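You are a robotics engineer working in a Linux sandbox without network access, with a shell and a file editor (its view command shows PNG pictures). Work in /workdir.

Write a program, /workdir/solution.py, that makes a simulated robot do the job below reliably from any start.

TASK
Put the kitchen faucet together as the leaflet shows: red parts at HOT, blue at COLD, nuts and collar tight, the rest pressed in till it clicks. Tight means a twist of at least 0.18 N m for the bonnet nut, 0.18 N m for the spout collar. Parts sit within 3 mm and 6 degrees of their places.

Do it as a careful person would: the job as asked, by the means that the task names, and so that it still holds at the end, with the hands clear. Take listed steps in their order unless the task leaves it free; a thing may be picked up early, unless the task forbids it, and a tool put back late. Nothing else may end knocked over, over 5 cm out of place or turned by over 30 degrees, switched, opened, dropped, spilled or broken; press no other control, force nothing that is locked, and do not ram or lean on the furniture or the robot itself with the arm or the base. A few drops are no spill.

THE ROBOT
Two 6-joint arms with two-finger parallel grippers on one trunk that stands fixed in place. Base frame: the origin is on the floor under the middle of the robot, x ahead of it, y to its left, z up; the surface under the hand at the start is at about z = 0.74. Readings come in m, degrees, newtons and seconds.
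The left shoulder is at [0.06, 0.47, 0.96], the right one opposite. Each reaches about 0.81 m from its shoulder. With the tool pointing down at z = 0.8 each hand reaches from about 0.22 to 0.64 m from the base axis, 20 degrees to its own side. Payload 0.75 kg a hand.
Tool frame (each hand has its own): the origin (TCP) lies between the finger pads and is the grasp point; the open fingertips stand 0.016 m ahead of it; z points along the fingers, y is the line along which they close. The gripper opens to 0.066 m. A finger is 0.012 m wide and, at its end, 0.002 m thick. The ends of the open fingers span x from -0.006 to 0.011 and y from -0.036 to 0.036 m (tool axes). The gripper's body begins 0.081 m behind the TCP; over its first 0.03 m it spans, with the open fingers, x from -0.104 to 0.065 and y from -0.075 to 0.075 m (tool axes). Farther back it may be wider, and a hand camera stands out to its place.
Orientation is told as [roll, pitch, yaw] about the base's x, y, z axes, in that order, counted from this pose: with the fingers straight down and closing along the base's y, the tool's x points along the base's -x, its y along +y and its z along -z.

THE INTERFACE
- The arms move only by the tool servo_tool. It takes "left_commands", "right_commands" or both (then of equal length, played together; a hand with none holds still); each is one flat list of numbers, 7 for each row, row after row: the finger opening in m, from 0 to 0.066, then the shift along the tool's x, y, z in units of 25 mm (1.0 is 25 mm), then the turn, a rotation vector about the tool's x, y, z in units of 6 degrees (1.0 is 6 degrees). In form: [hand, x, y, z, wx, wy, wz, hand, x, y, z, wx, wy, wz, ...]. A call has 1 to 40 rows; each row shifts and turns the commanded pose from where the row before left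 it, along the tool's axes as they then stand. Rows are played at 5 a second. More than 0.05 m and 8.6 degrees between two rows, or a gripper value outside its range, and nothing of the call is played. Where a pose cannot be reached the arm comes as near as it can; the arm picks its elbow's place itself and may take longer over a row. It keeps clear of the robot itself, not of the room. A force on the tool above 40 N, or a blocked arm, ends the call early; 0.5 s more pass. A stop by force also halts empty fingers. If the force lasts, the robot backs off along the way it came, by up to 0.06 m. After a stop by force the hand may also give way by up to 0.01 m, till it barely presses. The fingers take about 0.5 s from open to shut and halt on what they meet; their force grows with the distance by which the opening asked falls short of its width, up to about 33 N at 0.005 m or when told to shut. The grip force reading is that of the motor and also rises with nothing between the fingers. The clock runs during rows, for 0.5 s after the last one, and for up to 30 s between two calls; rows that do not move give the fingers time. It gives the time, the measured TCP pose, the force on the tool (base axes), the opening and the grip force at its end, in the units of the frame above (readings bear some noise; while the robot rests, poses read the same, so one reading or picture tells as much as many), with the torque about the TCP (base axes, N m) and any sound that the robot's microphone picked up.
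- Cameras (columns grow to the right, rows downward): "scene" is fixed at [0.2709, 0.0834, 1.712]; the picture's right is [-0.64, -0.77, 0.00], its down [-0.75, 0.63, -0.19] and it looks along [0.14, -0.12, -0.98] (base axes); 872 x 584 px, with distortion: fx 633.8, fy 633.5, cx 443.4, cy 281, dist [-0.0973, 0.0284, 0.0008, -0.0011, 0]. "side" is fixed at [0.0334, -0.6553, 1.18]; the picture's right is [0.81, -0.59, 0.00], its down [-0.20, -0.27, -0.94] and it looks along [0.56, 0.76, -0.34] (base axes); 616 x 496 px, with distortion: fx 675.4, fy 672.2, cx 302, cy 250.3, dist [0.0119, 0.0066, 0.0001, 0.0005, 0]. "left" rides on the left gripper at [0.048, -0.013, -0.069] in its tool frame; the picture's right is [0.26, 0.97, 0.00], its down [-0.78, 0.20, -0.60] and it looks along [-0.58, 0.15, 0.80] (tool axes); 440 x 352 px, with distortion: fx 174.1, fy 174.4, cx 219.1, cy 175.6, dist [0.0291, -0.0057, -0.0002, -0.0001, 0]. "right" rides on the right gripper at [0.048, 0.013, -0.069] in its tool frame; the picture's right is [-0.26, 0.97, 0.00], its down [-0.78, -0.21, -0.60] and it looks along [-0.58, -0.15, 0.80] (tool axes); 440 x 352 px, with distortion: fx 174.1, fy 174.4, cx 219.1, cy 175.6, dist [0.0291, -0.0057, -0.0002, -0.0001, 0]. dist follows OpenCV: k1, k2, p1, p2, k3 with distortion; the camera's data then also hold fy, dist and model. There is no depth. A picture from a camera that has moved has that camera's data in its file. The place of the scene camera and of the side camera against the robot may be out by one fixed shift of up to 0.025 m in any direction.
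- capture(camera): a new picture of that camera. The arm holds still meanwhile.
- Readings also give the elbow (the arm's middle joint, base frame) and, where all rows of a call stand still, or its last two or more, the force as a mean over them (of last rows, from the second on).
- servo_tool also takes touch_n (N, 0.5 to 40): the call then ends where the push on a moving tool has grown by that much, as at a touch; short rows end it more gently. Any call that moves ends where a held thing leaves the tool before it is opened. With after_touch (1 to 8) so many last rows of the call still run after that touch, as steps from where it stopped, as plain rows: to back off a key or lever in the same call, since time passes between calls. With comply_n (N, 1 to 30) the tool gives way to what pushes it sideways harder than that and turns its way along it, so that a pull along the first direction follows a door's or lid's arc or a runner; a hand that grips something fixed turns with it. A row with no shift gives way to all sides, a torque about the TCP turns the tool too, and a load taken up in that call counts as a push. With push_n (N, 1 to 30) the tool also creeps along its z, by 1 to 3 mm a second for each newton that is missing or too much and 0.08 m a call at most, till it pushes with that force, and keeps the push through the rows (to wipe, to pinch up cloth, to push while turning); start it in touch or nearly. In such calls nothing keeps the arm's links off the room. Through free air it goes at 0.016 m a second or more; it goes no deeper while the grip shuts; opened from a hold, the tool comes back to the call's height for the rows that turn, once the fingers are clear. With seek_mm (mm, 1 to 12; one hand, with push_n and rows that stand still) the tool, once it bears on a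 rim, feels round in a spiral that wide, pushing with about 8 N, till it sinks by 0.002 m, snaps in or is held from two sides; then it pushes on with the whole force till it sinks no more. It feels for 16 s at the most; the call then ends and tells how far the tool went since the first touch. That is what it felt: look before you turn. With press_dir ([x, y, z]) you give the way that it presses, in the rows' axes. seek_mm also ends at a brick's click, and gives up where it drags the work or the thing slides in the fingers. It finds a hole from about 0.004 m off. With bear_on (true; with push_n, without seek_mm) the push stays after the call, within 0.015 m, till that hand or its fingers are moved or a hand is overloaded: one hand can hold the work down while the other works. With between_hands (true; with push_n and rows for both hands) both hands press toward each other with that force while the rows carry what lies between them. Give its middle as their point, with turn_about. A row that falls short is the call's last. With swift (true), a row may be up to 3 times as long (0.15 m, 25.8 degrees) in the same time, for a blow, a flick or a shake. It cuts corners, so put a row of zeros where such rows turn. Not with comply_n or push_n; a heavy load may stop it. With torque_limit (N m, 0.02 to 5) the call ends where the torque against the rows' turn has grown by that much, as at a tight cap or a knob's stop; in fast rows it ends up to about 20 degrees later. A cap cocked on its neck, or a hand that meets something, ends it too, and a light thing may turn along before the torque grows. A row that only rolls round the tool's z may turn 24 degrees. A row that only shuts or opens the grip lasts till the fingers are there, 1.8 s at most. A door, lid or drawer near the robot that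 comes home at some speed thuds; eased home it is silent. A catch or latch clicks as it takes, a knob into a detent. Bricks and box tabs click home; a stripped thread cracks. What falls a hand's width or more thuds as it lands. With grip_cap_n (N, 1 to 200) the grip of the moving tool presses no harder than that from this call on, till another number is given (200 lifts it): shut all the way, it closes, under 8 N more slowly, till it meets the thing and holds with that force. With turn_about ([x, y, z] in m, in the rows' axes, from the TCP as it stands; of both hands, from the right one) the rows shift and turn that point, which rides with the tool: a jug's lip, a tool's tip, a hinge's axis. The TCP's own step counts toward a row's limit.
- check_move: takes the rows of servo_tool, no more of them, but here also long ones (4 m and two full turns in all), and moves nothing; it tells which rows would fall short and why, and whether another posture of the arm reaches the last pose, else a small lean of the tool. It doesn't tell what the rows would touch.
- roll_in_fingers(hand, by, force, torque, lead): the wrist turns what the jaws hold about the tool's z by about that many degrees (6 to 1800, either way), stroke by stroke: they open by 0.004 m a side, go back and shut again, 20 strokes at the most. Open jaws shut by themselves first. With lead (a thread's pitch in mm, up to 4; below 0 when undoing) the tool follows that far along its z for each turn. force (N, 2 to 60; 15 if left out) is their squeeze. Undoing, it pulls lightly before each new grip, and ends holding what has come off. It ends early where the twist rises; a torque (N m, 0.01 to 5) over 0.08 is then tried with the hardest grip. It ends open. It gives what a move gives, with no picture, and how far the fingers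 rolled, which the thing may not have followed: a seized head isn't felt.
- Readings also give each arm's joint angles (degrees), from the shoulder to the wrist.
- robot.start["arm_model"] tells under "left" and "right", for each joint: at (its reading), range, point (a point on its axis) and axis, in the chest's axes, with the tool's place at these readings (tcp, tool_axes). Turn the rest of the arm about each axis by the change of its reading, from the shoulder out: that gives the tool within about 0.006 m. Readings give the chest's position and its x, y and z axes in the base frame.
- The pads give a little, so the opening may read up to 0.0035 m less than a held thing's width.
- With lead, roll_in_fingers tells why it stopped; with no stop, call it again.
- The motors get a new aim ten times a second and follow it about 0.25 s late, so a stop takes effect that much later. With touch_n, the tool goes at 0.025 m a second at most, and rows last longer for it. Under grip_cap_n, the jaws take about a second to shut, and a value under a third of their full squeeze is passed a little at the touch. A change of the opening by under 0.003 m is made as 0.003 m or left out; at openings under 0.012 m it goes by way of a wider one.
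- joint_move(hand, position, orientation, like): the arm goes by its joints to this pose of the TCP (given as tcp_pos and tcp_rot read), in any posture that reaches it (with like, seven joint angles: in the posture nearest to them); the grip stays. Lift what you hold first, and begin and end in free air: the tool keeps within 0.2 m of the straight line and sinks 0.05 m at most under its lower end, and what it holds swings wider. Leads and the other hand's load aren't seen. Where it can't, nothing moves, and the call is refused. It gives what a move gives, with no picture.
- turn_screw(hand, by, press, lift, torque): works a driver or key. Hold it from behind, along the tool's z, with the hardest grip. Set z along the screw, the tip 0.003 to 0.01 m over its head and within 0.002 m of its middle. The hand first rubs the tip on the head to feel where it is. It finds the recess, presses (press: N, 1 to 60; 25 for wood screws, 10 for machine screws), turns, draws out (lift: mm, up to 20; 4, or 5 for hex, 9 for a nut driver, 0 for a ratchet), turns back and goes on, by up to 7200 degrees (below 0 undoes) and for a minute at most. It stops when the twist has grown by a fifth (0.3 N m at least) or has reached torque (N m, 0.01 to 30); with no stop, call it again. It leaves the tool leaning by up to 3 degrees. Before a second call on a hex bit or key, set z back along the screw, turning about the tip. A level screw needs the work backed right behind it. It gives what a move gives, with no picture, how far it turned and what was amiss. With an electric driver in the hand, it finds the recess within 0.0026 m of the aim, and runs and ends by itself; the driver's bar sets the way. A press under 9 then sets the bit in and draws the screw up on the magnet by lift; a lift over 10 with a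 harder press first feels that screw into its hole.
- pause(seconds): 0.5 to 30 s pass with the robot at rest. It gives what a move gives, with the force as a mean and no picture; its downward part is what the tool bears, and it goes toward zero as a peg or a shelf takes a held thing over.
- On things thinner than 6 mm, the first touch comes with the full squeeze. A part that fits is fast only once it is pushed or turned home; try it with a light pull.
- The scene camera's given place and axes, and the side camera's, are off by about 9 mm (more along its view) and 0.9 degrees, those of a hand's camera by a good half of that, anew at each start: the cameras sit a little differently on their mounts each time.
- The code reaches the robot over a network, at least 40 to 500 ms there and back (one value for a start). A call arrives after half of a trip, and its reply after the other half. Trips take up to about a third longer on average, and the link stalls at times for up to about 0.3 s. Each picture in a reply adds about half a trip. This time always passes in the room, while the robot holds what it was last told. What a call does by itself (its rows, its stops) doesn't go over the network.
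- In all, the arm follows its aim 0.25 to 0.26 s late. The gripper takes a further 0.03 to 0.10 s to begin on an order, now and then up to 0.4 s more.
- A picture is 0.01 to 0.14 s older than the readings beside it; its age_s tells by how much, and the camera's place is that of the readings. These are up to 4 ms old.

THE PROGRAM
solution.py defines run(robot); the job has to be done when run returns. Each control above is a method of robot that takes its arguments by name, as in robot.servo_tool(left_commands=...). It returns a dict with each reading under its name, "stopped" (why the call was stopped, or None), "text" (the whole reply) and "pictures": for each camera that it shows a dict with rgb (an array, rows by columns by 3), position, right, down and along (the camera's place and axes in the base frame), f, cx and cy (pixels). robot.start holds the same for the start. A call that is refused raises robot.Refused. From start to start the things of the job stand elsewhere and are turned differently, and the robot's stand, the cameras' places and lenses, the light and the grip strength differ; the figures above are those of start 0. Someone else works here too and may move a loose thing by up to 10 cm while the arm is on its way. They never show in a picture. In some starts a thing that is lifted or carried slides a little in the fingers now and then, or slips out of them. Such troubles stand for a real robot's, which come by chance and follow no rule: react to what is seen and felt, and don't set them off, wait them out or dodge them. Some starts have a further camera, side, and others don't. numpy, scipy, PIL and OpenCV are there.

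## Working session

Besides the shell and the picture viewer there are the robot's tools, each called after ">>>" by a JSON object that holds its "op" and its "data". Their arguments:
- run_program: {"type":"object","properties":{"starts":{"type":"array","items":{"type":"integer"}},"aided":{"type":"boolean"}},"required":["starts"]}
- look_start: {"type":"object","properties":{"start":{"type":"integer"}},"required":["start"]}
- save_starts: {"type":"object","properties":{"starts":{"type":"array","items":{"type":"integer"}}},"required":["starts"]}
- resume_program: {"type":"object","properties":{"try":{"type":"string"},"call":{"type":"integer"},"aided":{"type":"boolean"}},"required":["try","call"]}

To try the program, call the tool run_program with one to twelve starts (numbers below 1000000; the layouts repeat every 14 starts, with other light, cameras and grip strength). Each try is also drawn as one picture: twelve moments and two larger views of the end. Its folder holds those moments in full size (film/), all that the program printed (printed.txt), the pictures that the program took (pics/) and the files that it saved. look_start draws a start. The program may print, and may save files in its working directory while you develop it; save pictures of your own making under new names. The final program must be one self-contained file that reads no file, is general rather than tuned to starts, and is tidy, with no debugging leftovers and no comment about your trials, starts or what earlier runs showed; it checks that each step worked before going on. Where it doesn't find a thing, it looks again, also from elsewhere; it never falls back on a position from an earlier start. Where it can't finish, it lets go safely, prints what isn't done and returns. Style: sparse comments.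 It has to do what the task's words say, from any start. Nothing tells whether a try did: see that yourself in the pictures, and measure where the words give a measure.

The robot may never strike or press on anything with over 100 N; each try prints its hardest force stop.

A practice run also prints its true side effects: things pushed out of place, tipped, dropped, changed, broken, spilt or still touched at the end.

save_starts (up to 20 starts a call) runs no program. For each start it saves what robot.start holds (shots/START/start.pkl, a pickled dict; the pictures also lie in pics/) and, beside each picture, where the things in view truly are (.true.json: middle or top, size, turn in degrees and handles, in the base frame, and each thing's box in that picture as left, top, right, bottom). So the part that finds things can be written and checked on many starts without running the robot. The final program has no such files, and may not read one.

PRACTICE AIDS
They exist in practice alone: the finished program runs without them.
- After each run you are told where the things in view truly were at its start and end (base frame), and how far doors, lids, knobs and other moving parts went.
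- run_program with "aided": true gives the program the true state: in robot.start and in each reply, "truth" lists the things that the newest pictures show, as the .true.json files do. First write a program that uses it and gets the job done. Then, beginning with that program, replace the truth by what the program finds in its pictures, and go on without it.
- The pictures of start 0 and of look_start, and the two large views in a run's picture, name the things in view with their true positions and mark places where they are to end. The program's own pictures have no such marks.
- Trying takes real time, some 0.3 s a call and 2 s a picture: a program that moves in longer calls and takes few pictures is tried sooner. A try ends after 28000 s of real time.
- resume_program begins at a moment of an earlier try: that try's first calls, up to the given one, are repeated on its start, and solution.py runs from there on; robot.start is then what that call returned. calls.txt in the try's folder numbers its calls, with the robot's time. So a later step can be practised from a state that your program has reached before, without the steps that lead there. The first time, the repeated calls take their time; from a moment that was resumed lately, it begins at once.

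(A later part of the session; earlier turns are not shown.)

```bash
cd /workdir; ls; wc -l src/*.py; cat src/f_job.py
```

```text
__pycache__
axes006.pkl
build.sh
cams010.pkl
dev.py
devjob.py
e1.py
e2.py
ed.py
exp.py
fr.pkl
lg.py
lib.py
mont.py
o.sh
old
pics
plot.py
probeA.pkl
runs
sh.py
shots
solution.py
src
start0
stub.sh
t31.py
t32.py
t33.py
t34.py
t35.py
t36.py
t37.py
t38.py
t40.py
t41.py
t42.py
t43.py
t44.py
t45.py
t46.py
t47.py
t48.py
t49.py
t50.py
t51.py
t52.py
t53.py
t54.py
t55.py
t56.py
t57.py
t58.py
tev.py
util.py
v
   74 src/a_geom.py
  230 src/b_vision.py
  239 src/c_models.py
  311 src/d_arm.py
  207 src/e_room.py
  530 src/f_job.py
 1591 total


# ---------------------------------------------------------------- the job

class Recipe:
    """How a part is taken and fitted, in mm: the grip's height over its foot, the fingers' opening and the widths that they
    may close to; the foot's height over the port where it hovers, at the rims it has to pass, at rest and at home.
    The force, in N, is the hardest that it's pressed with."""

    def __init__(self, grip, opening, widths, hover, rims, rest, home, finish, force, leans=(0, 10, 20, 28, 35, 42)):
        self.grip, self.opening, self.hover, self.rest, self.home = np.array([grip, opening, hover, rest, home]) * MM
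        self.widths, self.rims = np.array(widths) * MM, np.array(rims) * MM
        self.finish, self.force, self.leans = finish, force, np.array(leans) * DEG

    def holds(self, width):
        return self.widths[0] < width < self.widths[1]

    def grasp(self, azimuth, lean):
        """The tool's pose in the part's frame."""
        return hand_pose(self.grip * UP, azimuth, lean) @ pose(-PAD)

    def seat(self, port):
        return port + (PORT_TOP + self.home) * UP


RECIPES = {
    BUSHING: Recipe(27, 42, (22.5, 28), 3, [0], -17, -20, "push", 28),
    **dict.fromkeys((RED_CARTRIDGE, BLUE_CARTRIDGE), Recipe(36, 38, (12, 17.5), 3, [0], -24, -25, "push", 20)),
    COLLAR: Recipe(16, 56, (35, 42), 12, [9, 0], -5.5, -10.3, "screw", 4),
    NUT: Recipe(11, 54, (32, 38.5), 6, [0], -5, -10, "screw", 4),
    SPOUT: Recipe(85, 45, (14.5, 19), 20, [15], -23, -26, "click", 40, (45, 50, 55)),
    HANDLE: Recipe(25, 42, (19, 30), 34, [31], 17, 14.7, "click", 40),
    **dict.fromkeys((RED_BUTTON, BLUE_BUTTON), Recipe(12.5, 34, (14, 19), 50, [], 46, 42.3, "click", 28))}
STEPS = [(BUSHING, MIDDLE), (RED_CARTRIDGE, HOT), (BLUE_CARTRIDGE, COLD), (COLLAR, MIDDLE), (NUT, HOT), (NUT, COLD),
         (SPOUT, MIDDLE), (HANDLE, HOT), (HANDLE, COLD), (RED_BUTTON, HOT), (BLUE_BUTTON, COLD)]
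# The left hand's x, y, z, azimuth and lean; the right hand's are their mirror images.
VIEWS = [(-.13, .11, 1.04, -15, 5), (-.06, .2, 1.03, -90, 0), (-.08, .14, 1.03, 50, 0), (-.21, .17, .94, -10, 0),
         (-.19, .05, .92, -80, 0), (-.17, .04, .93, 30, 0), (-.06, .07, .93, -40, 10), (0, .03, .92, -50, 30)]
PARK, WATCH = (-.25, .3, 1.02, 0, 0), (-.21, .08, 1.08, -20, 15)
ROUND_ABOUT = np.arange(-180, 180, 15) * DEG
TIGHT, PITCH = .3, .005 / (1050 * DEG)


def stance(arm, x, y, z, azimuth, lean):
    return hand_pose([x, arm.sign * y, z], arm.sign * azimuth * DEG, lean * DEG)


def raised(T, by):
    return pose(by * UP) @ T


def backed(T, by):
    return T @ pose(-by * UP)


def approach(shape, T):
    """The tool's pose before a grasp, with the fingertips over the part."""
    return backed(T, min(shape.height - RECIPES[shape].grip + .026, .05) / -T[2, 2])


class Descent:
    """A held part that goes down upright over a point, with heights counted from there."""

    def __init__(self, arm, point, yaw):
        self.arm, self.point, self.yaw = arm, point, yaw

    def at(self, z):
        return upright(self.point + z * UP, self.yaw) @ inv(self.arm.held)

    @property
    def foot(self):
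        return self.arm.held[:3, 3]

    @property
    def level(self):
        return (apply(self.arm.tool, self.foot) - self.point)[2]

    def push(self, z, force=0):
        self.arm.move(self.at(z), .004, load=-force * UP, tip=self.foot)

    def enter(self, rim, rest):
        """Takes the foot past a rim, feeling for the hole if it catches."""
        caught = lambda: self.level > max(rim - .0035, (rim + rest) / 2)
        self.push(max(rim - .005, rest))
        if caught():
            self.push(self.level, 3)
        if caught():
            self.arm.seek()
        return not caught()

    def press(self, recipe, most):
        """Presses the part on, harder and harder, and tells whether it got to where it should."""
        depth = self.level
        with contextlib.suppress(Trouble):
            for force in range(4, most + 1, 4):
                if self.arm.sounds or recipe.finish == "push" and force > 18 and depth < recipe.home + MM:
                    break
                self.push(min(self.level, recipe.rest), force)
                depth = self.level
            self.push(depth)
        if recipe.finish == "click":
            return bool(self.arm.sounds)
        return depth < (recipe.rest if recipe.finish == "screw" else recipe.home) + .003


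class Job:
    def __init__(self, robot):
        self.arms, self.room = [Arm(robot, side) for side in ("left", "right")], Room()
        self.arm, self.done, self.surveys, self.faults = None, 0, 0, (Trouble, robot.Refused)

    def begin(self):
        for arm in self.arms:
            arm.fold()
            arm.jump(arm.inverse(stance(arm, *PARK)))
        self.survey()

    def build(self, shape, port):
        fault = None
        for _ in range(8):
            try:
                if fault:
                    self.recover(fault, port)
                thing = next((t for t in self.room.things if t.shape is shape and t.state == SEATED and t.on(port)), None)
                if not thing:
                    for arm in self.arms:
                        if arm.thing and arm.thing.shape is not shape:
                            self.put_aside(arm)
                    self.arm = next((arm for arm in self.arms if arm.thing), None) or self.fetch(shape, port)
                    self.insert(self.arm, port)
                    thing = self.release(self.arm, port)
                return self.finish(thing, port)
            except self.faults as trouble:
                print(f"{shape.name}: {trouble}")
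                fault = trouble
        raise Trouble(f"gave up on the {shape.name}")

    def recover(self, fault, port):
        """Backs a hand out of a tight spot, and looks round if a thing has gone astray."""
        for arm in self.arms:
            if arm.thing and arm.width < .003:
                arm.thing.T = arm.tool @ arm.held
                if arm.thing.on(port):
                    self.release(arm, port)
                else:
                    fault, arm.thing = arm.thing.lost(), None
            if arm.thing or self.room.gaps(apply(arm.tool, gripper_points(arm.width))).min() < .01:
                arm.failures.append(arm.tool)
                if not arm.thing:
                    arm.grip(max(arm.opening, arm.width + .012))
                self.withdraw(arm)
        if isinstance(fault, Lost) or any(t.state == LOST for t in self.room.things):
            self.survey()

    def withdraw(self, arm, by=.035):
        """Lifts a hand, or draws it back along its fingers if it's empty."""
        here = arm.tool
        inward = pose(-by / 4 * heading(arm.azimuth(here[:3, 3])))
        goals = [raised(here, by) if arm.thing else backed(here, by), inward @ raised(here, by), raised(here, by / 2)]
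        for goal in [goal for goal in goals if arm.inverse(goal) is not None][:1]:
            arm.move(goal, .008, load=0)

    def other(self, arm):
        return self.arms[arm is self.arms[0]]

    def go(self, arm, goal, opening=None):
        path = Roadmap(self.room, arm, arm.reach(goal), max(arm.width, opening or 0), self.other(arm)).find()
        if not path:
            arm.failures.append(goal)
            raise Trouble(f"no free way for the {arm.side} hand to {goal[:3, 3].round(3)}")
        arm.follow(path, opening=opening)

    def park(self, arm):
        if norm(arm.miss(stance(arm, *PARK))[:3]) > .04:
            self.go(arm, stance(arm, *PARK))

    def travel(self, arm, goal, opening=None):
        self.park(self.other(arm))
        self.go(arm, goal, opening)

    # Looking

    def look(self, arm):
        pic = arm.look()
        arm.register(pic, self.room.faucet)
        return pic

    def survey(self):
        """Calibrates both arms on the faucet and finds the loose things, each time from slightly different views."""
        pics, turn = [], 2.4 * self.surveys
        change = np.r_[.02 * heading(turn), 15 * np.sin(turn), 0] * (self.surveys > 0)
        self.surveys += 1
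        for arm in self.arms:
            taken = []
            for goal in [stance(arm, *(view + change)) for view in VIEWS]:
                if self.room.strain(arm, [goal], gripper_points(OPEN + .02)) < 5:
                    self.travel(arm, goal, None if arm.thing else OPEN)
                    if not arm.finger_fit:
                        arm.find_fingers()
                    taken.append((self.look(arm), arm.q))
            arm.calibrate()
            for pic, q in taken:
                pic.T = arm.forward(q)[0] @ arm.eye
                pics.append(pic)
        self.room.take_stock(pics)

    def locate(self, arm, thing, wide=False):
        """Looks at a loose thing from close by. Tells how far it is from where it was thought to be."""
        pic, shape, before = self.look(arm), thing.shape, thing.p
        fits = [fit_upright([pic], shape, thing.T)]
        if wide and shape is not SPOUT:
            yaws = thing.yaw + span(min(shape.period / 2, 45 * DEG), 11 * DEG)
            fits += [fit_upright([pic], shape, T) for T in scan([pic], shape, thing.p[:2] - .03, thing.p[:2] + .03, thing.p[2], yaws, 3)]
        fit = max(fits, key=lambda f: f.score * (1.4 if f is fits[0] else not self.room.taken(shape, f.T, thing)))
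        if fit.quality < .3:
            raise thing.lost()
        thing.T = fit.T
        return norm(thing.p - before)

    def inspect(self, arm, watcher=None):
        """Measures how the part sits in the fingers, and where the faucet is."""
        shape, grip, pic = arm.thing.shape, RECIPES[arm.thing.shape].grip, arm.look()
        behind = copy.deepcopy(pic)
        for hull in shape.hulls():
            behind.cover(apply(inv(arm.eye) @ arm.held, hull), 5)
        arm.register(behind, self.room.faucet)
        views = [(pic, arm.eye)]
        if watcher:
            far = self.look(watcher)
            views.append((far, inv(arm.tool) @ far.T))
        pads = inv(arm.gripped) @ pose(PAD, expm([np.pi / 2, 0, 0]))
        cov = lambda deg: adjoint(pads) @ spread([1.5, 1.5, .3], [.6, .6, deg]) @ adjoint(pads).T + spread(.01, [.01, .01, 2])
        model = HELD_SPOUT if shape is SPOUT else shape
        swivels = pads @ lattice(*[span(.006, .002)] * 2, [0], span(20 * DEG, 4 * DEG) if shape.height > .016 else [0]) @ inv(pads)
        drops = lattice([0], [0], np.arange(.012 * (shape is SPOUT), -min(shape.height - grip, .08), -.004), [0])
        fit = Fit(views, model, arm.gripped, cov(.7))
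        slid = search(views, model, arm.gripped, cov(3 if shape.height > .016 else 1), (swivels[:, None] @ drops).reshape(-1, 4, 4), 5)
        sideways = norm(apply(inv(slid.T) @ arm.gripped, grip * UP)[:2])
        if slid.score > (1.2 + .12 * sideways / MM) * fit.score + 2:
            fit, arm.gripped = slid, slid.T
        if watcher:
            fit = search(views, model, fit.T, cov(.7), lattice([0], [0], [0], span(18 * DEG, DEG)))
            arm.gripped = arm.gripped @ upright([0, 0, 0], untwist(inv(arm.gripped) @ fit.T)[5])
        arm.held = fit.T
        return fit

    def check(self, arm, thing, port):
        """Tells how far over its home a part is seen to sit on a port, or None if it isn't there."""
        pic, recipe = self.look(arm), RECIPES[thing.shape]
        home = upright(recipe.seat(port), thing.yaw)
        rises = lattice([0], [0], np.arange(-.002, recipe.hover - recipe.home, .001), [0])
        fit = search([(pic, pic.T)], thing.shape, home, spread([.4, .4, 3], [.5, .5, 4 if thing.shape.period else .01]), rises)
        if fit.quality > .33:
            thing.T = fit.T
            return fit.T[2, 3] - home[2, 3]

    # Planning

    def berth(self, arm, thing, grasp, foot, free=False):
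        """The strain and the yaw of the easiest way to set a part down."""
        yaws = np.arange(0, 2 * np.pi, thing.shape.period) if thing.shape.period and not free else ROUND_ABOUT
        ends = [(yaw, upright(foot, yaw) @ grasp) for yaw in yaws]
        return self.room.easiest(arm, thing, [(yaw, [T, raised(T, .05), backed(T, .03)]) for yaw, T in ends])

    def grasps(self, arm, thing):
        """The strain and the pose of the easiest grasp at each lean."""
        shape, recipe = thing.shape, RECIPES[thing.shape]
        azimuths = {HANDLE: np.arange(1, 8, 2) * np.pi / 4, SPOUT: np.array([75, 90]) * DEG}.get(shape, ROUND_ABOUT)
        for lean in recipe.leans:
            ends = [(grasp, thing.T @ grasp) for grasp in (recipe.grasp(azimuth, lean) for azimuth in azimuths)]
            yield self.room.easiest(arm, thing, [(grasp, [T, approach(shape, T), raised(T, .04)]) for grasp, T in ends])

    def plan(self, thing, foot, free=False):
        """The strain, the arm and the grasp with which a thing is best taken to a place."""
        best = np.inf, None, None
        for strain, arm, grasp in sorted(((s, arm, g) for arm in self.arms for s, g in self.grasps(arm, thing)), key=lambda o: o[0]):
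            if strain < best[0]:
                best = min(best, (strain + self.berth(arm, thing, grasp, foot, free)[0], arm, grasp), key=lambda o: o[0])
        return best

    def effort(self, thing, T, home, later):
        """The strain of taking a thing home from a pose, with some further things in the way."""
        before = self.room.things, thing.T
        self.room.things, thing.T = self.room.things + later, T
        strain = self.plan(thing, home)[0]
        self.room.things, thing.T = before
        return strain

    def relay(self, thing, home, later=()):
        """A plan to stand a thing where it's easier to take, if that's worth it."""
        best, plan = self.effort(thing, thing.T, home, list(later)), None
        for spot in self.room.clearings(thing, home[1]):
            if best < 7:
                break
            first, arm, grasp = self.plan(thing, spot, True)
            if first + 3 < best:
                T = upright(spot, self.berth(arm, thing, grasp, spot, True)[1])
                strain = first + 2 + self.effort(thing, T, home, list(later))
                if strain < best:
                    best, plan = strain, (arm, grasp, spot)
        return plan

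    # Handling

    def choose(self, shape, port):
        loose = [t for t in self.room.things if t.shape is shape and t.state == LOOSE]
        if not loose:
            raise Lost(f"no {shape.name} in sight")
        return max(loose, key=lambda t: t.on(port) + t.p[1] * port[1])

    def stage(self, shape, port, later=()):
        """Moves a part across the table till a hand that can fit it can also take it."""
        for _ in range(4):
            thing = self.choose(shape, port)
            plan = shape is not SPOUT and self.relay(thing, RECIPES[shape].seat(port), later)
            if not plan:
                break
            arm, grasp, spot = plan
            if self.pick(arm, thing, grasp):
                self.set_down(arm, spot)
        return thing

    def fetch(self, shape, port):
        """Gets a part into a hand. What the spout will bar the way to is moved beforehand."""
        if shape is SPOUT:
            for step in STEPS[self.done + 1:]:
                self.stage(*step, [Thing(SPOUT, upright(RECIPES[SPOUT].seat(port)))])
        for _ in range(4):
            thing = self.stage(shape, port)
            _, arm, grasp = self.plan(thing, RECIPES[shape].seat(port))
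            if not arm:
                raise Lost(f"the {shape.name} is out of reach")
            if self.pick(arm, thing, grasp):
                return arm
        raise Trouble(f"couldn't get hold of the {shape.name}")

    def pick(self, arm, thing, grasp):
        """Takes a thing, unless it turns out to stand elsewhere."""
        shape, recipe = thing.shape, RECIPES[thing.shape]
        goal = lambda back=0.: backed(thing.T @ grasp, back)
        self.travel(arm, approach(shape, goal()), recipe.opening)
        if self.locate(arm, thing, True) > .008:
            return False
        for back, pace in ((.016, .012), (0, .006)):
            arm.move(goal(back), pace)
            arm.settle(goal(back), within=(.8 if back == 0 else 2) * MM)
            self.locate(arm, thing)
        arm.settle(goal(), within=MM, tries=2)
        for squeeze in (7, 200):
            arm.grip(0, grip_cap_n=squeeze)
        if not recipe.holds(arm.width):
            self.let_go(arm, recipe)
            return False
        arm.thing, arm.held, thing.state = thing, inv(arm.tool) @ thing.T, HELD
        arm.held[1, 3] -= apply(arm.held, recipe.grip * UP)[1]
        arm.gripped = arm.held
        edge = np.clip(thing.p[:2], (-.0643, -.159), (.0643, .159))
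        away, reach = np.r_[thing.p[:2] - edge, 0], .035 if shape is HANDLE else shape.radius + .004
        if thing.p[2] < TABLE + 2 * MM and 0 < norm(away) < reach:
            arm.move(pose(away * (reach / norm(away) - 1) + 2 * MM * UP) @ arm.tool, .006, load=0)
        start = arm.tool
        for lift in (.02, .04, .062)[:3 if shape is SPOUT else 2]:
            arm.move(raised(start, lift), .008, load=0)
        self.inspect(arm)
        if shape is SPOUT and (arm.tool @ arm.held)[2, 3] < thing.p[2] + .035:
            arm.move(raised(arm.tool, thing.p[2] - (arm.tool @ arm.held)[2, 3]), .008, load=0)
            thing.state = LOOSE
            self.let_go(arm, recipe)
            return False
        return True

    def let_go(self, arm, recipe):
        arm.grip(recipe.opening)
        arm.thing = None
        self.withdraw(arm, .03)

    def set_down(self, arm, spot):
        yaw = self.berth(arm, arm.thing, inv(arm.held), spot, True)[1]
        if yaw is None:
            raise Trouble(f"no room to put the {arm.thing.shape.name} down")
        down = Descent(arm, spot, yaw)
        self.travel(arm, down.at(.03))
        self.inspect(arm)
        for z in (.008, .002):
            arm.move(down.at(z), .006)
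            arm.settle(down.at(z), down.foot)
        down.push(-.002)
        self.release(arm)

    def put_aside(self, arm):
        strain = lambda spot: self.berth(arm, arm.thing, inv(arm.held), spot, True)[0]
        self.set_down(arm, min(self.room.clearings(arm.thing, arm.sign * .1)[:4], key=strain))

    def release(self, arm, port=None):
        thing, thing.T = arm.thing, arm.tool @ arm.held
        thing.T = upright(np.r_[thing.p[:2], TABLE] if port is None else port + thing.p[2] * UP, thing.yaw)
        thing.state = LOOSE if port is None else SEATED
        self.let_go(arm, RECIPES[thing.shape])
        return thing

    def finish(self, thing, port):
        """Tightens a part that needs it and makes sure, if need be from a second view, that it's home."""
        recipe = RECIPES[thing.shape]
        if recipe.finish == "screw":
            self.screw(thing, port)
        arm, rises = self.arm, []
        for back in (0, .03, .06):
            if back:
                self.go(arm, pose([-back / 2, 0, back / 2]) @ arm.tool)
            rise = self.check(arm, thing, port)
            if rise is not None and rise < .0028:
                thing.T, thing.state = upright(recipe.seat(port), thing.yaw), FITTED
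                return
            rises += [] if rise is None else [rise]
        if not rises:
            raise thing.lost()
        thing.state = SEATED if recipe.finish == "screw" else LOOSE
        raise Trouble(f"the {thing.shape.name} stands {min(rises) / MM:.0f} mm proud")

    def insert(self, arm, port):
        """Lowers the held part onto a port and presses it home."""
        shape, recipe = arm.thing.shape, RECIPES[arm.thing.shape]
        strain, yaw = self.berth(arm, arm.thing, inv(arm.held), recipe.seat(port))
        if strain == np.inf:
            self.put_aside(arm)
            raise Trouble(f"the {shape.name} sits askew in the fingers")
        down, watcher = Descent(arm, port + PORT_TOP * UP, yaw), self.other(arm) if shape is SPOUT else None
        self.travel(arm, down.at(self.room.top(port) - PORT_TOP + .018))
        if watcher:
            self.go(watcher, stance(watcher, *WATCH), OPEN)
        for attempt in range(4):
            self.align(down, recipe.hover, watcher)
            arm.sounds.clear()
            if all(down.enter(rim, recipe.rest) for rim in recipe.rims):
                down.push(recipe.rest)
                if watcher:
                    self.align(down, recipe.rest, watcher)
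                if not len(recipe.rims) and not down.press(recipe, 8):
                    arm.seek()
                if down.press(recipe, recipe.force) or not recipe.holds(arm.width):
                    return
                if attempt > 1 and down.level < recipe.rest + MM:
                    self.release(arm, port).state = LOOSE
                    raise Trouble(f"the {shape.name} isn't home")
            down.push(down.level)
            down.push(recipe.hover + .003)
        raise Trouble(f"the {shape.name} won't go in")

    def align(self, down, z, watcher):
        arm = down.arm
        for i in range(4):
            self.inspect(arm, watcher)
            miss = arm.miss(down.at(z), down.foot)
            if i and norm(miss[:2]) < (.5 + .3 * i) * MM and abs(miss[2]) < 2 * MM and norm(miss[3:]) < 1.5 * DEG:
                return
            if norm(miss[:3]) > 4 * MM or norm(miss[3:]) > 3 * DEG:
                arm.move(down.at(z), .005)
            arm.settle(down.at(z), down.foot, .5 * MM)

    def strokes(self, thing, port):
        """The arm, the lean and the azimuths for the longest easy stroke round a port."""
        recipe, options = RECIPES[thing.shape], []
        home, body = pose(recipe.seat(port)), gripper_points(recipe.opening)
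        for arm, lean in itertools.product(self.arms, recipe.leans):
            azimuths = arm.azimuth(port) + np.arange(60, -61, -10) * DEG
            grasps = [home @ recipe.grasp(a, lean) for a in azimuths]
            strains = np.array([self.room.strain(arm, [T, backed(T, .03)], body, thing) for T in grasps])
            options += [(strains[i:j + 1].max() ** 1.5 + 20 / (j - i), arm, lean, np.linspace(azimuths[i], azimuths[j], (j - i + 3) // 2))
                        for i, j in itertools.combinations(range(len(azimuths)), 2) if j > i + 1]
        strain, *best = min(options, key=lambda o: o[0])
        if strain == np.inf:
            raise Trouble(f"no room to turn the {thing.shape.name}")
        return best

    def screw(self, thing, port):
        """Turns a nut down stroke by stroke, till it has twice held out against the grip."""
        recipe = RECIPES[thing.shape]
        arm, lean, azimuths = self.strokes(thing, port)
        at = lambda azimuth: pose(thing.p) @ recipe.grasp(azimuth, lean)
        arc = lambda a, b: [q for q in (arm.inverse(at(x)) for x in np.linspace(a, b, 2 + int(abs(b - a) / (7.5 * DEG)))[1:]) if q is not None]
        self.arm, turned, tight, twists = arm, 0., 0, []
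        thing.T = upright(port + np.clip(thing.p[2], PORT_TOP + recipe.home, PORT_TOP + recipe.rest) * UP)
        self.travel(arm, backed(at(azimuths[0]), .03), recipe.opening)
        arm.move(at(azimuths[0]), .01)
        self.look(arm)
        while tight < 2:
            if turned > 2000 * DEG:
                raise Trouble(f"the {thing.shape.name} doesn't get tight")
            arm.settle(at(azimuths[0]), within=1.2 * MM, tries=2)
            arm.grip(0, grip_cap_n=21 if turned < 1300 * DEG else 200)
            if not recipe.holds(arm.width):
                arm.grip(recipe.opening)
                self.withdraw(arm)
                if self.check(arm, thing, port) is None:
                    raise thing.lost()
                raise Trouble(f"the fingers missed the {thing.shape.name}")
            for a, b in zip(azimuths, azimuths[1:]):
                arm.follow(arc(a, b), load=-3 * UP * (turned < 200 * DEG))
                twists.append(arm.torque[2])
                turned, tight = turned + a - b, tight + (twists[-1] > TIGHT + np.clip(np.median(twists), .08, .2))
                thing.T[2, 3] = max(thing.p[2] - PITCH * (a - b), PORT_TOP + recipe.home)
                if tight == 2:
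                    break
            arm.follow(arc(a, b)[-1:], load=0, opening=recipe.opening, rest=3)
            if tight < 2:
                arm.follow(arc(b, azimuths[0]))
        self.withdraw(arm, .03)

    def leave(self):
        """Puts down what a hand still holds and takes the hands clear."""
        for arm in self.arms:
            try:
                if arm.thing:
                    self.put_aside(arm)
                self.park(arm)
            except self.faults as trouble:
                print(trouble)


def run(robot):
    job = Job(robot)
    try:
        job.begin()
        for step in STEPS:
            job.build(*step)
            job.done += 1
    except job.faults as trouble:
        print(trouble)
    job.leave()
    left = [shape.name for shape, _ in STEPS[job.done:]]
    print("Not fitted: " + ", ".join(left) if left else "The faucet is together.")
```

```bash
cd /workdir; cat src/a_geom.py src/d_arm.py
```

```text
import contextlib
import copy
import itertools

import cv2
import numpy as np
from numpy.linalg import inv, norm, solve
from scipy.sparse.csgraph import dijkstra
from scipy.spatial.transform import Rotation

MM, DEG = 1e-3, np.pi / 180
UP = np.array([0., 0., 1.])
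DOWNWARD = np.diag([-1., 1., -1.])


# ---------------------------------------------------------------- geometry

def expm(v):
    return cv2.Rodrigues(np.asarray(v, float))[0]


def logm(R):
    return Rotation.from_matrix(R).as_rotvec()


def pose(p=(0, 0, 0), R=np.eye(3)):
    T = np.eye(4)
    T[:3, :3], T[:3, 3] = R, p
    return T


def twist(v):
    return pose(v[:3], expm(v[3:]))


def untwist(T):
    return np.r_[T[:3, 3], logm(T[:3, :3])]


def upright(p, yaw=0.):
    return pose(p, expm(UP * yaw))


def apply(T, P):
    return np.asarray(P) @ T[:3, :3].T + T[:3, 3]


def adjoint(T):
    """Carries a small twist from T's own frame to the outer one."""
    R = T[:3, :3]
    return np.block([[R, np.cross(T[:3, 3], R.T).T], [np.zeros((3, 3)), R]])


def nearest_rotation(columns):
    u, _, v = np.linalg.svd(np.array(columns, float).T)
    return u @ v


def spread(mm, deg):
    """Covariance of a pose from its standard deviations."""
    return np.diag(np.r_[np.ones(3) * mm * MM, np.ones(3) * deg * DEG] ** 2)


def wrap(a, period=2 * np.pi):
    return (a + period / 2) % period - period / 2


def heading(a):
    return np.array([np.cos(a), np.sin(a), 0.])


def hand_pose(p, azimuth, lean=0.):
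    """Tool pose with the fingers down, leaning toward the azimuth."""
    return pose(p, expm(UP * azimuth) @ expm([0, -lean, 0]) @ DOWNWARD)


# ---------------------------------------------------------------- one arm

class Trouble(Exception):
    """A step went wrong and may be tried again."""


class Lost(Trouble):
    """A thing isn't where it was taken to be."""


JOINTS = [0, 1, 3, 4, 5, 6]
OPEN = .066
PLATFORM = .15, .82  # front and top of the robot's own stand
PAD, WRIST = np.array([.0034, 0, .011]), np.array([0, 0, -.2])  # the middle of the grip and of the wrist, in the tool's frame
SAG = np.array([0, 1.19, .57, 0, .05, 0]) * DEG
FRICTION = np.array([.25, .7, .38, .12, .08, .29]) * DEG
STIFFNESS = np.array([43, 262, 222, 75, 38, 10.4])
CALIBRATION_PRIOR = 1 / np.r_[.04, .04, .003, [2.5 * DEG] * 6, [6 * MM] * 3, [.5 * DEG] * 3] ** 2
VIEW_NOISE = spread(.35, .12)


class Arm:
    """Moves one arm in the faucet's frame, calibrated by what its camera sees."""

    def __init__(self, robot, side):
        self.robot, self.side, self.sign = robot, side, 1 if side == "left" else -1
        start, model = robot.start, robot.start["arm_model"][side]
        chest = pose(start["chest position"], nearest_rotation(start["chest axes"]))
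        self.zero = np.radians(model["at"])[JOINTS]
        self.limits = np.radians(model["range"])[JOINTS] + np.array([3, -3]) * DEG
        self.points = apply(chest, np.array(model["point"])[JOINTS])
        axes = np.array(model["axis"])[JOINTS] @ chest[:3, :3].T
        self.axes = axes / norm(axes, axis=1)[:, None]
        self.rest = chest @ pose(model["tcp"], nearest_rotation(model["tool_axes"]))
        self.base, self.errors, self.sightings = pose([-.5, 0, 0]), np.zeros(15), []
        self.cov, self.fix = np.diag(1 / CALIBRATION_PRIOR), np.eye(4)
        self.sounds, self.failures = [], []
        self.read(start)
        self.mount = inv(self.chain(self.q)[0]) @ Picture(start["pictures"][side]).T
        self.finger_fit = self.thing = self.held = self.gripped = None
        self.opening, self.sag, self.drift, self.rub = OPEN, SAG.copy(), np.zeros(6), np.zeros(6)
        self.aim, self.load = self.q - SAG, np.zeros(3)

    # Kinematics

    def chain(self, q):
        """Tool pose and Jacobian in the base frame, as the motors reckon them."""
        T, points, axes = np.eye(4), [], []
        for point, axis, turn in zip(self.points, self.axes, q - self.zero):
            points.append(apply(T, point))
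            axes.append(T[:3, :3] @ axis)
            R = expm(axis * turn)
            T = T @ pose(point - R @ point, R)
        T, axes = T @ self.rest, np.array(axes)
        return T, np.r_[np.cross(axes, T[:3, 3] - np.array(points)).T, axes.T]

    def forward(self, q):
        """True tool pose and Jacobian in the faucet's frame."""
        T, J = self.chain(q + self.errors[3:9])
        B = self.fix @ pose(self.errors[:3]) @ self.base
        return B @ T, np.kron(np.eye(2), B[:3, :3]) @ J

    @property
    def tool(self):
        return self.forward(self.q)[0]

    @property
    def eye(self):
        return self.mount @ twist(self.errors[9:])

    def azimuth(self, p):
        d = p - apply(pose(self.errors[:3]) @ self.base, self.points[1])
        return np.arctan2(d[1], d[0])

    def allows(self, q, spare=0):
        """Tells whether a posture keeps off the joints' ends, the singular postures and the robot's stand."""
        slack = min(*(q - self.limits[:, 0]), *(self.limits[:, 1] - q), q[2] - 17 * DEG, q[4] - 9 * DEG, 84 * DEG - abs(q[3]))
        return slack > spare * 5 * DEG and outside(apply(self.chain(q)[0], GRIPPER_BODY)[:, ::2] - PLATFORM).min() > .039 + spare * .007

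    def outline(self, q, body):
        """Where points that ride on the tool lie, and some round the forearm."""
        T, J = self.forward(q)
        inward = J[3:, 3] * np.sign(self.axes[3] @ (self.points[2] - self.points[4]))
        forearm = apply(T, WRIST) + np.arange(0, .24, .025)[:, None] * inward
        return np.concatenate([apply(T, body), *(forearm + .035 * d for d in np.r_[np.eye(3)[:2], -np.eye(3)])])

    def inverse(self, goal, seed=None):
        """Joint angles for a tool pose, or None if it's out of easy reach."""
        q = seed
        if seed is None:
            q = np.array([0, 25, 75, 0, 70, 0]) * DEG
            q[0] = self.azimuth(self.forward(q)[0][:3, 3]) - self.azimuth(goal[:3, 3])
            turn = self.forward(q)[0][:3, :3].T @ goal[:3, 1]
            q[5] = np.arctan2(turn[0], turn[1])
        for _ in range(25):
            T, J = self.forward(q)
            e = np.r_[goal[:3, 3] - T[:3, 3], logm(goal[:3, :3] @ T[:3, :3].T)]
            if abs(e).max() < 2e-5:
                q = wrap(q)
                return q if self.allows(q) else None
            step = solve(J.T @ J + 1e-6 * np.eye(6), J.T @ e)
            q = q + step / max(1, abs(step).max() / .4)
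        return None

    # Motion

    def read(self, reply):
        get = lambda name: np.array(reply[f"{self.side}_{name}"], float)
        q = np.radians(get("joint angles"))[JOINTS]
        T, J = self.chain(q)
        R = Rotation.from_euler("xyz", get("tcp_rot"), degrees=True).as_matrix() @ DOWNWARD
        e, w = np.r_[get("tcp_pos") - T[:3, 3], logm(R @ T[:3, :3].T)], np.repeat([100., 1.], 3)
        self.q = q + solve(J.T * w @ J + np.eye(6), J.T * w @ e)
        self.width, self.squeeze = float(get("width")), float(get("gripper_force"))
        self.force = self.base[:3, :3] @ get("mean force" if f"{self.side}_mean force" in reply else "force")
        self.torque = self.base[:3, :3] @ get("wrist_torque")
        self.reply = reply
        if reply.get("heard"):
            self.sounds.append(str(reply["heard"]))

    def heft(self, q):
        """Scales sag and friction, which at the shoulder grow with the reach."""
        lever = apply(self.chain(q)[0], [0, 0, -.13]) - self.points[1]
        return np.array([1, norm(lever[:2]) / .5, 1, 1, 1, 1])

    def play(self, aims, opening=None, rest=1, **options):
        """Sends joint aims as rows of the tool's steps."""
        self.opening = self.opening if opening is None else float(np.clip(opening, 0, OPEN))
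        rows, before = [], self.chain(self.aim)[0]
        for aim in [*aims, *[aims[-1] if len(aims) else self.aim] * rest]:
            after = self.chain(aim)[0]
            step = untwist(inv(before) @ after)
            n = int(max(norm(step[:3]) / .049, norm(step[3:]) / (8.4 * DEG))) + 1
            for i in range(n):
                shift = expm(-step[3:] * i / n) @ step[:3] / n
                rows.append(([self.opening, *(shift / .025), *(step[3:] / n / (6 * DEG))], aim))
            before = after
        for i in range(0, len(rows), 40):
            reply = self.servo([round(float(x), 6) for row, _ in rows[i:i + 40] for x in row], **options)
            self.aim = rows[i:i + 40][-1][1]
            if reply["stopped"] or any("out of reach" in key for key in reply):
                self.jump(self.q)
                raise Trouble(reply["stopped"] or f"the {self.side} hand fell short")

    def servo(self, numbers, **options):
        reply = self.robot.servo_tool(**{self.side + "_commands": numbers}, **options)
        self.read(reply)
        return reply

    def seek(self):
        """Has the robot feel round for the hole under what the hand holds."""
        self.servo([self.opening, 0, 0, 0, 0, 0, 0] * 3, push_n=5, seek_mm=4, press_dir=(-self.tool[2, :3]).tolist())
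        self.jump(self.q)

    def jump(self, q):
        """Goes straight to joint angles, which also pins down the command."""
        self.drift, self.rub, self.load = np.zeros(6), np.zeros(6), np.zeros(3)
        self.aim = q - self.sag * self.heft(q)
        T = self.chain(self.aim)[0]
        angles = Rotation.from_matrix(T[:3, :3] @ DOWNWARD).as_euler("xyz", degrees=True)
        self.read(self.robot.joint_move(hand=self.side, position=T[:3, 3].tolist(), orientation=angles.tolist(),
                                        like=np.insert(np.degrees(self.aim), 2, 0).tolist()))

    def follow(self, path, load=None, tip=PAD, **options):
        """Runs through joint angles, leading each joint by its sag and friction.

        In contact, the load is the force that a point of the tool is to end up exerting."""
        aims, last, before = [], self.q, self.load
        self.load = np.zeros(3) + (0 if load is None else load)
        path = list(path) + [path[-1]] * (int(norm(self.load - before) / 4) + 1 - len(path))
        for i, q in enumerate(path):
            self.rub = np.clip(self.rub + (q - last) / (.04 * DEG), -1, 1)
            self.drift = self.drift * np.exp(-abs(q - last) / (3 * DEG))
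            lead, heft = np.zeros(6), self.heft(q)
            if load is not None:
                T, J = self.forward(q)
                force = before + (self.load - before) * (i + 1) / len(path)
                lead = (adjoint(pose(-T[:3, :3] @ tip)) @ J)[:3].T @ force / STIFFNESS
                self.rub = np.where(abs(q - last) < .5 * DEG, np.clip(self.rub + lead / (.1 * DEG), -1, 1), self.rub)
            aims.append(q + (FRICTION * self.rub - self.sag) * heft - self.drift + lead)
            last = q
        self.play(aims, **options)
        if load is None:
            error = np.clip(self.q - self.aim + (FRICTION * self.rub - self.sag) * heft, -DEG, DEG)
            self.sag, self.drift = np.clip(self.sag + .2 * error / heft, SAG - .5 * DEG, SAG + .5 * DEG), .8 * error

    def reach(self, goal):
        q = self.inverse(goal)
        if q is None:
            raise Trouble(f"the {self.side} hand can't reach {goal[:3, 3].round(3)}")
        return q

    def swing(self, start, end, pace):
        """Joint angles from one posture to another, eased at both ends, and how far along each is."""
        way = norm((self.forward(end)[0] - self.forward(start)[0])[:3, 3])
        s = np.linspace(0, 1, int(1.5 * max(way / pace, abs(end - start).max() / (8 * DEG))) + 2)[1:]
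        s = s * s * (3 - 2 * s)
        return start + s[:, None] * (end - start), s

    def move(self, goal, pace, **options):
        """Goes to a tool pose in a straight line."""
        here, path = self.tool[:3, 3], []
        for guess, s in zip(*self.swing(self.q, self.reach(goal), pace)):
            q = self.inverse(pose(here + s * (goal[:3, 3] - here), self.forward(guess)[0][:3, :3]), guess)
            path.append(guess if q is None else q)
        self.follow(path, **options)

    def miss(self, goal, tip=PAD):
        """How far a point of the tool, and the tool's turn, fall short of a pose."""
        T = self.tool
        return np.r_[apply(goal, tip) - apply(T, tip), logm(goal[:3, :3] @ T[:3, :3].T)]

    def settle(self, goal, tip=PAD, within=.7 * MM, tries=4):
        """Creeps up on a pose, mostly with the big joints, which take finer steps."""
        weight = 1 / np.array([.2 * MM, .2 * MM, .6 * MM, .5 * DEG, .5 * DEG, DEG]) ** 2
        for _ in range(tries):
            e = self.miss(goal, tip)
            if norm(e[:2]) < within and abs(e[2]) < 2 * within and norm(e[3:]) < DEG:
                return True
            T, J = self.forward(self.q)
            J = adjoint(pose(-T[:3, :3] @ tip)) @ J
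            cost = 1 / (np.array([1, 1, 1, .5, .5, .7]) * DEG) ** 2
            for _ in range(2):
                step = solve(J.T * weight @ J + np.diag(cost), J.T * weight @ e)
                idle = abs(step) < np.array([.04, .07, .05, .3, .3, .4]) * DEG
                cost[idle] = 1e12
            self.follow([self.q + step * ~idle], rest=1)
        return False

    def grip(self, opening, **options):
        self.play([], opening, rest=3, **options)

    def fold(self):
        """Draws the hand in toward its shoulder, where it can swing freely."""
        azimuth = self.azimuth(self.tool[:3, 3])
        shoulder = apply(self.base, self.points[1]) * [1, 1, 0]
        self.jump(self.inverse(hand_pose(shoulder + .255 * heading(azimuth) + 1.04 * UP, azimuth)))

    # Sight

    def look(self):
        pic = Picture(self.robot.capture(camera=self.side)["pictures"][self.side])
        pic.T = self.tool @ self.eye
        for hull in gripper_hulls(self.width):
            pic.cover(apply(inv(self.eye), hull))
        return pic

    def find_fingers(self):
        """Places the camera against the open fingers."""
        pic = self.look()
        pic.free[:] = 1
        moves = lattice(span(.014, .002), span(.014, .002), span(.018, .002), [0])
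        fit = search([(pic, self.mount)], fingers(self.width), np.eye(4), spread(4, .5), moves, 4, 1.5, (6, 4, 3, 2, 1.5, 1.5))
        if fit.quality < .7:
            return False
        eye = inv(fit.T) @ self.mount
        self.finger_fit = eye, inv(inv(adjoint(eye).T @ fit.info @ adjoint(eye) + np.eye(6)) + spread(.2, .15))
        self.calibrate()
        return True

    def camera_jacobian(self, q):
        T, J = self.forward(q)
        back = adjoint(inv(self.eye)) @ np.kron(np.eye(2), T[:3, :3].T)
        return T @ self.eye, np.c_[back[:, :3], back @ J, np.eye(6)]

    def calibrate(self):
        """Solves for the base's shift, the joints' offsets and the camera's mounting."""
        self.fix = np.eye(4)
        for _ in range(3):
            terms = []
            for q, seen, weight in self.sightings:
                camera, J = self.camera_jacobian(q)
                terms.append((untwist(inv(seen) @ camera), J, weight))
            if self.finger_fit:
                terms.append((untwist(inv(self.finger_fit[0]) @ self.eye), np.eye(15)[9:], self.finger_fit[1]))
            step = np.zeros(15)
            for robust in (0, .1, .1, .1):
                A, b = np.diag(CALIBRATION_PRIOR), CALIBRATION_PRIOR * self.errors
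                for e, J, W in terms:
                    left = e + J @ step
                    JW = J.T @ W / (1 + robust * left @ W @ left)
                    A, b = A + JW @ J, b + JW @ e
                step = -solve(A, b)
            self.errors, self.cov = self.errors + step, inv(A)
            if abs(step).max() < 5e-4:
                break

    def register(self, pic, model=faucet_body):
        """Refines the calibration, and the picture's pose, by the faucet in it."""
        J = adjoint(pic.T) @ self.camera_jacobian(self.q)[1]
        cov = J @ self.cov @ J.T + 4 * adjoint(pic.T) @ VIEW_NOISE @ adjoint(pic.T).T
        near = adjoint(pose(-SLAB * UP))[:3]
        doubt = np.sqrt(np.diag(near @ cov @ near.T).max())
        if doubt > 3 * MM:
            wide = span(min(3 * doubt, .12), .004)
            moves = lattice(wide, wide, [0], span(12 * DEG, 2 * DEG))
            fit = search([(pic, pic.T)], model, np.eye(4), 2 * cov, moves, 5, 1.5, (9, 6, 4, 3, 2, 1.5, 1.5))
        else:
            fit = Fit([(pic, pic.T)], model, np.eye(4), 2 * cov)
        if fit.quality < .5 or fit.support < 40:
            return False
        seen = inv(fit.T) @ pic.T
        weight = inv(inv(adjoint(seen).T @ fit.info @ adjoint(seen) + np.eye(6)) + VIEW_NOISE)
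        self.sightings.append((self.q, seen, weight))
        self.calibrate()
        camera = self.tool @ self.eye
        pic.T = camera @ twist(VIEW_NOISE @ weight @ untwist(inv(camera) @ seen))
        self.fix = pic.T @ inv(camera)
        return True
```

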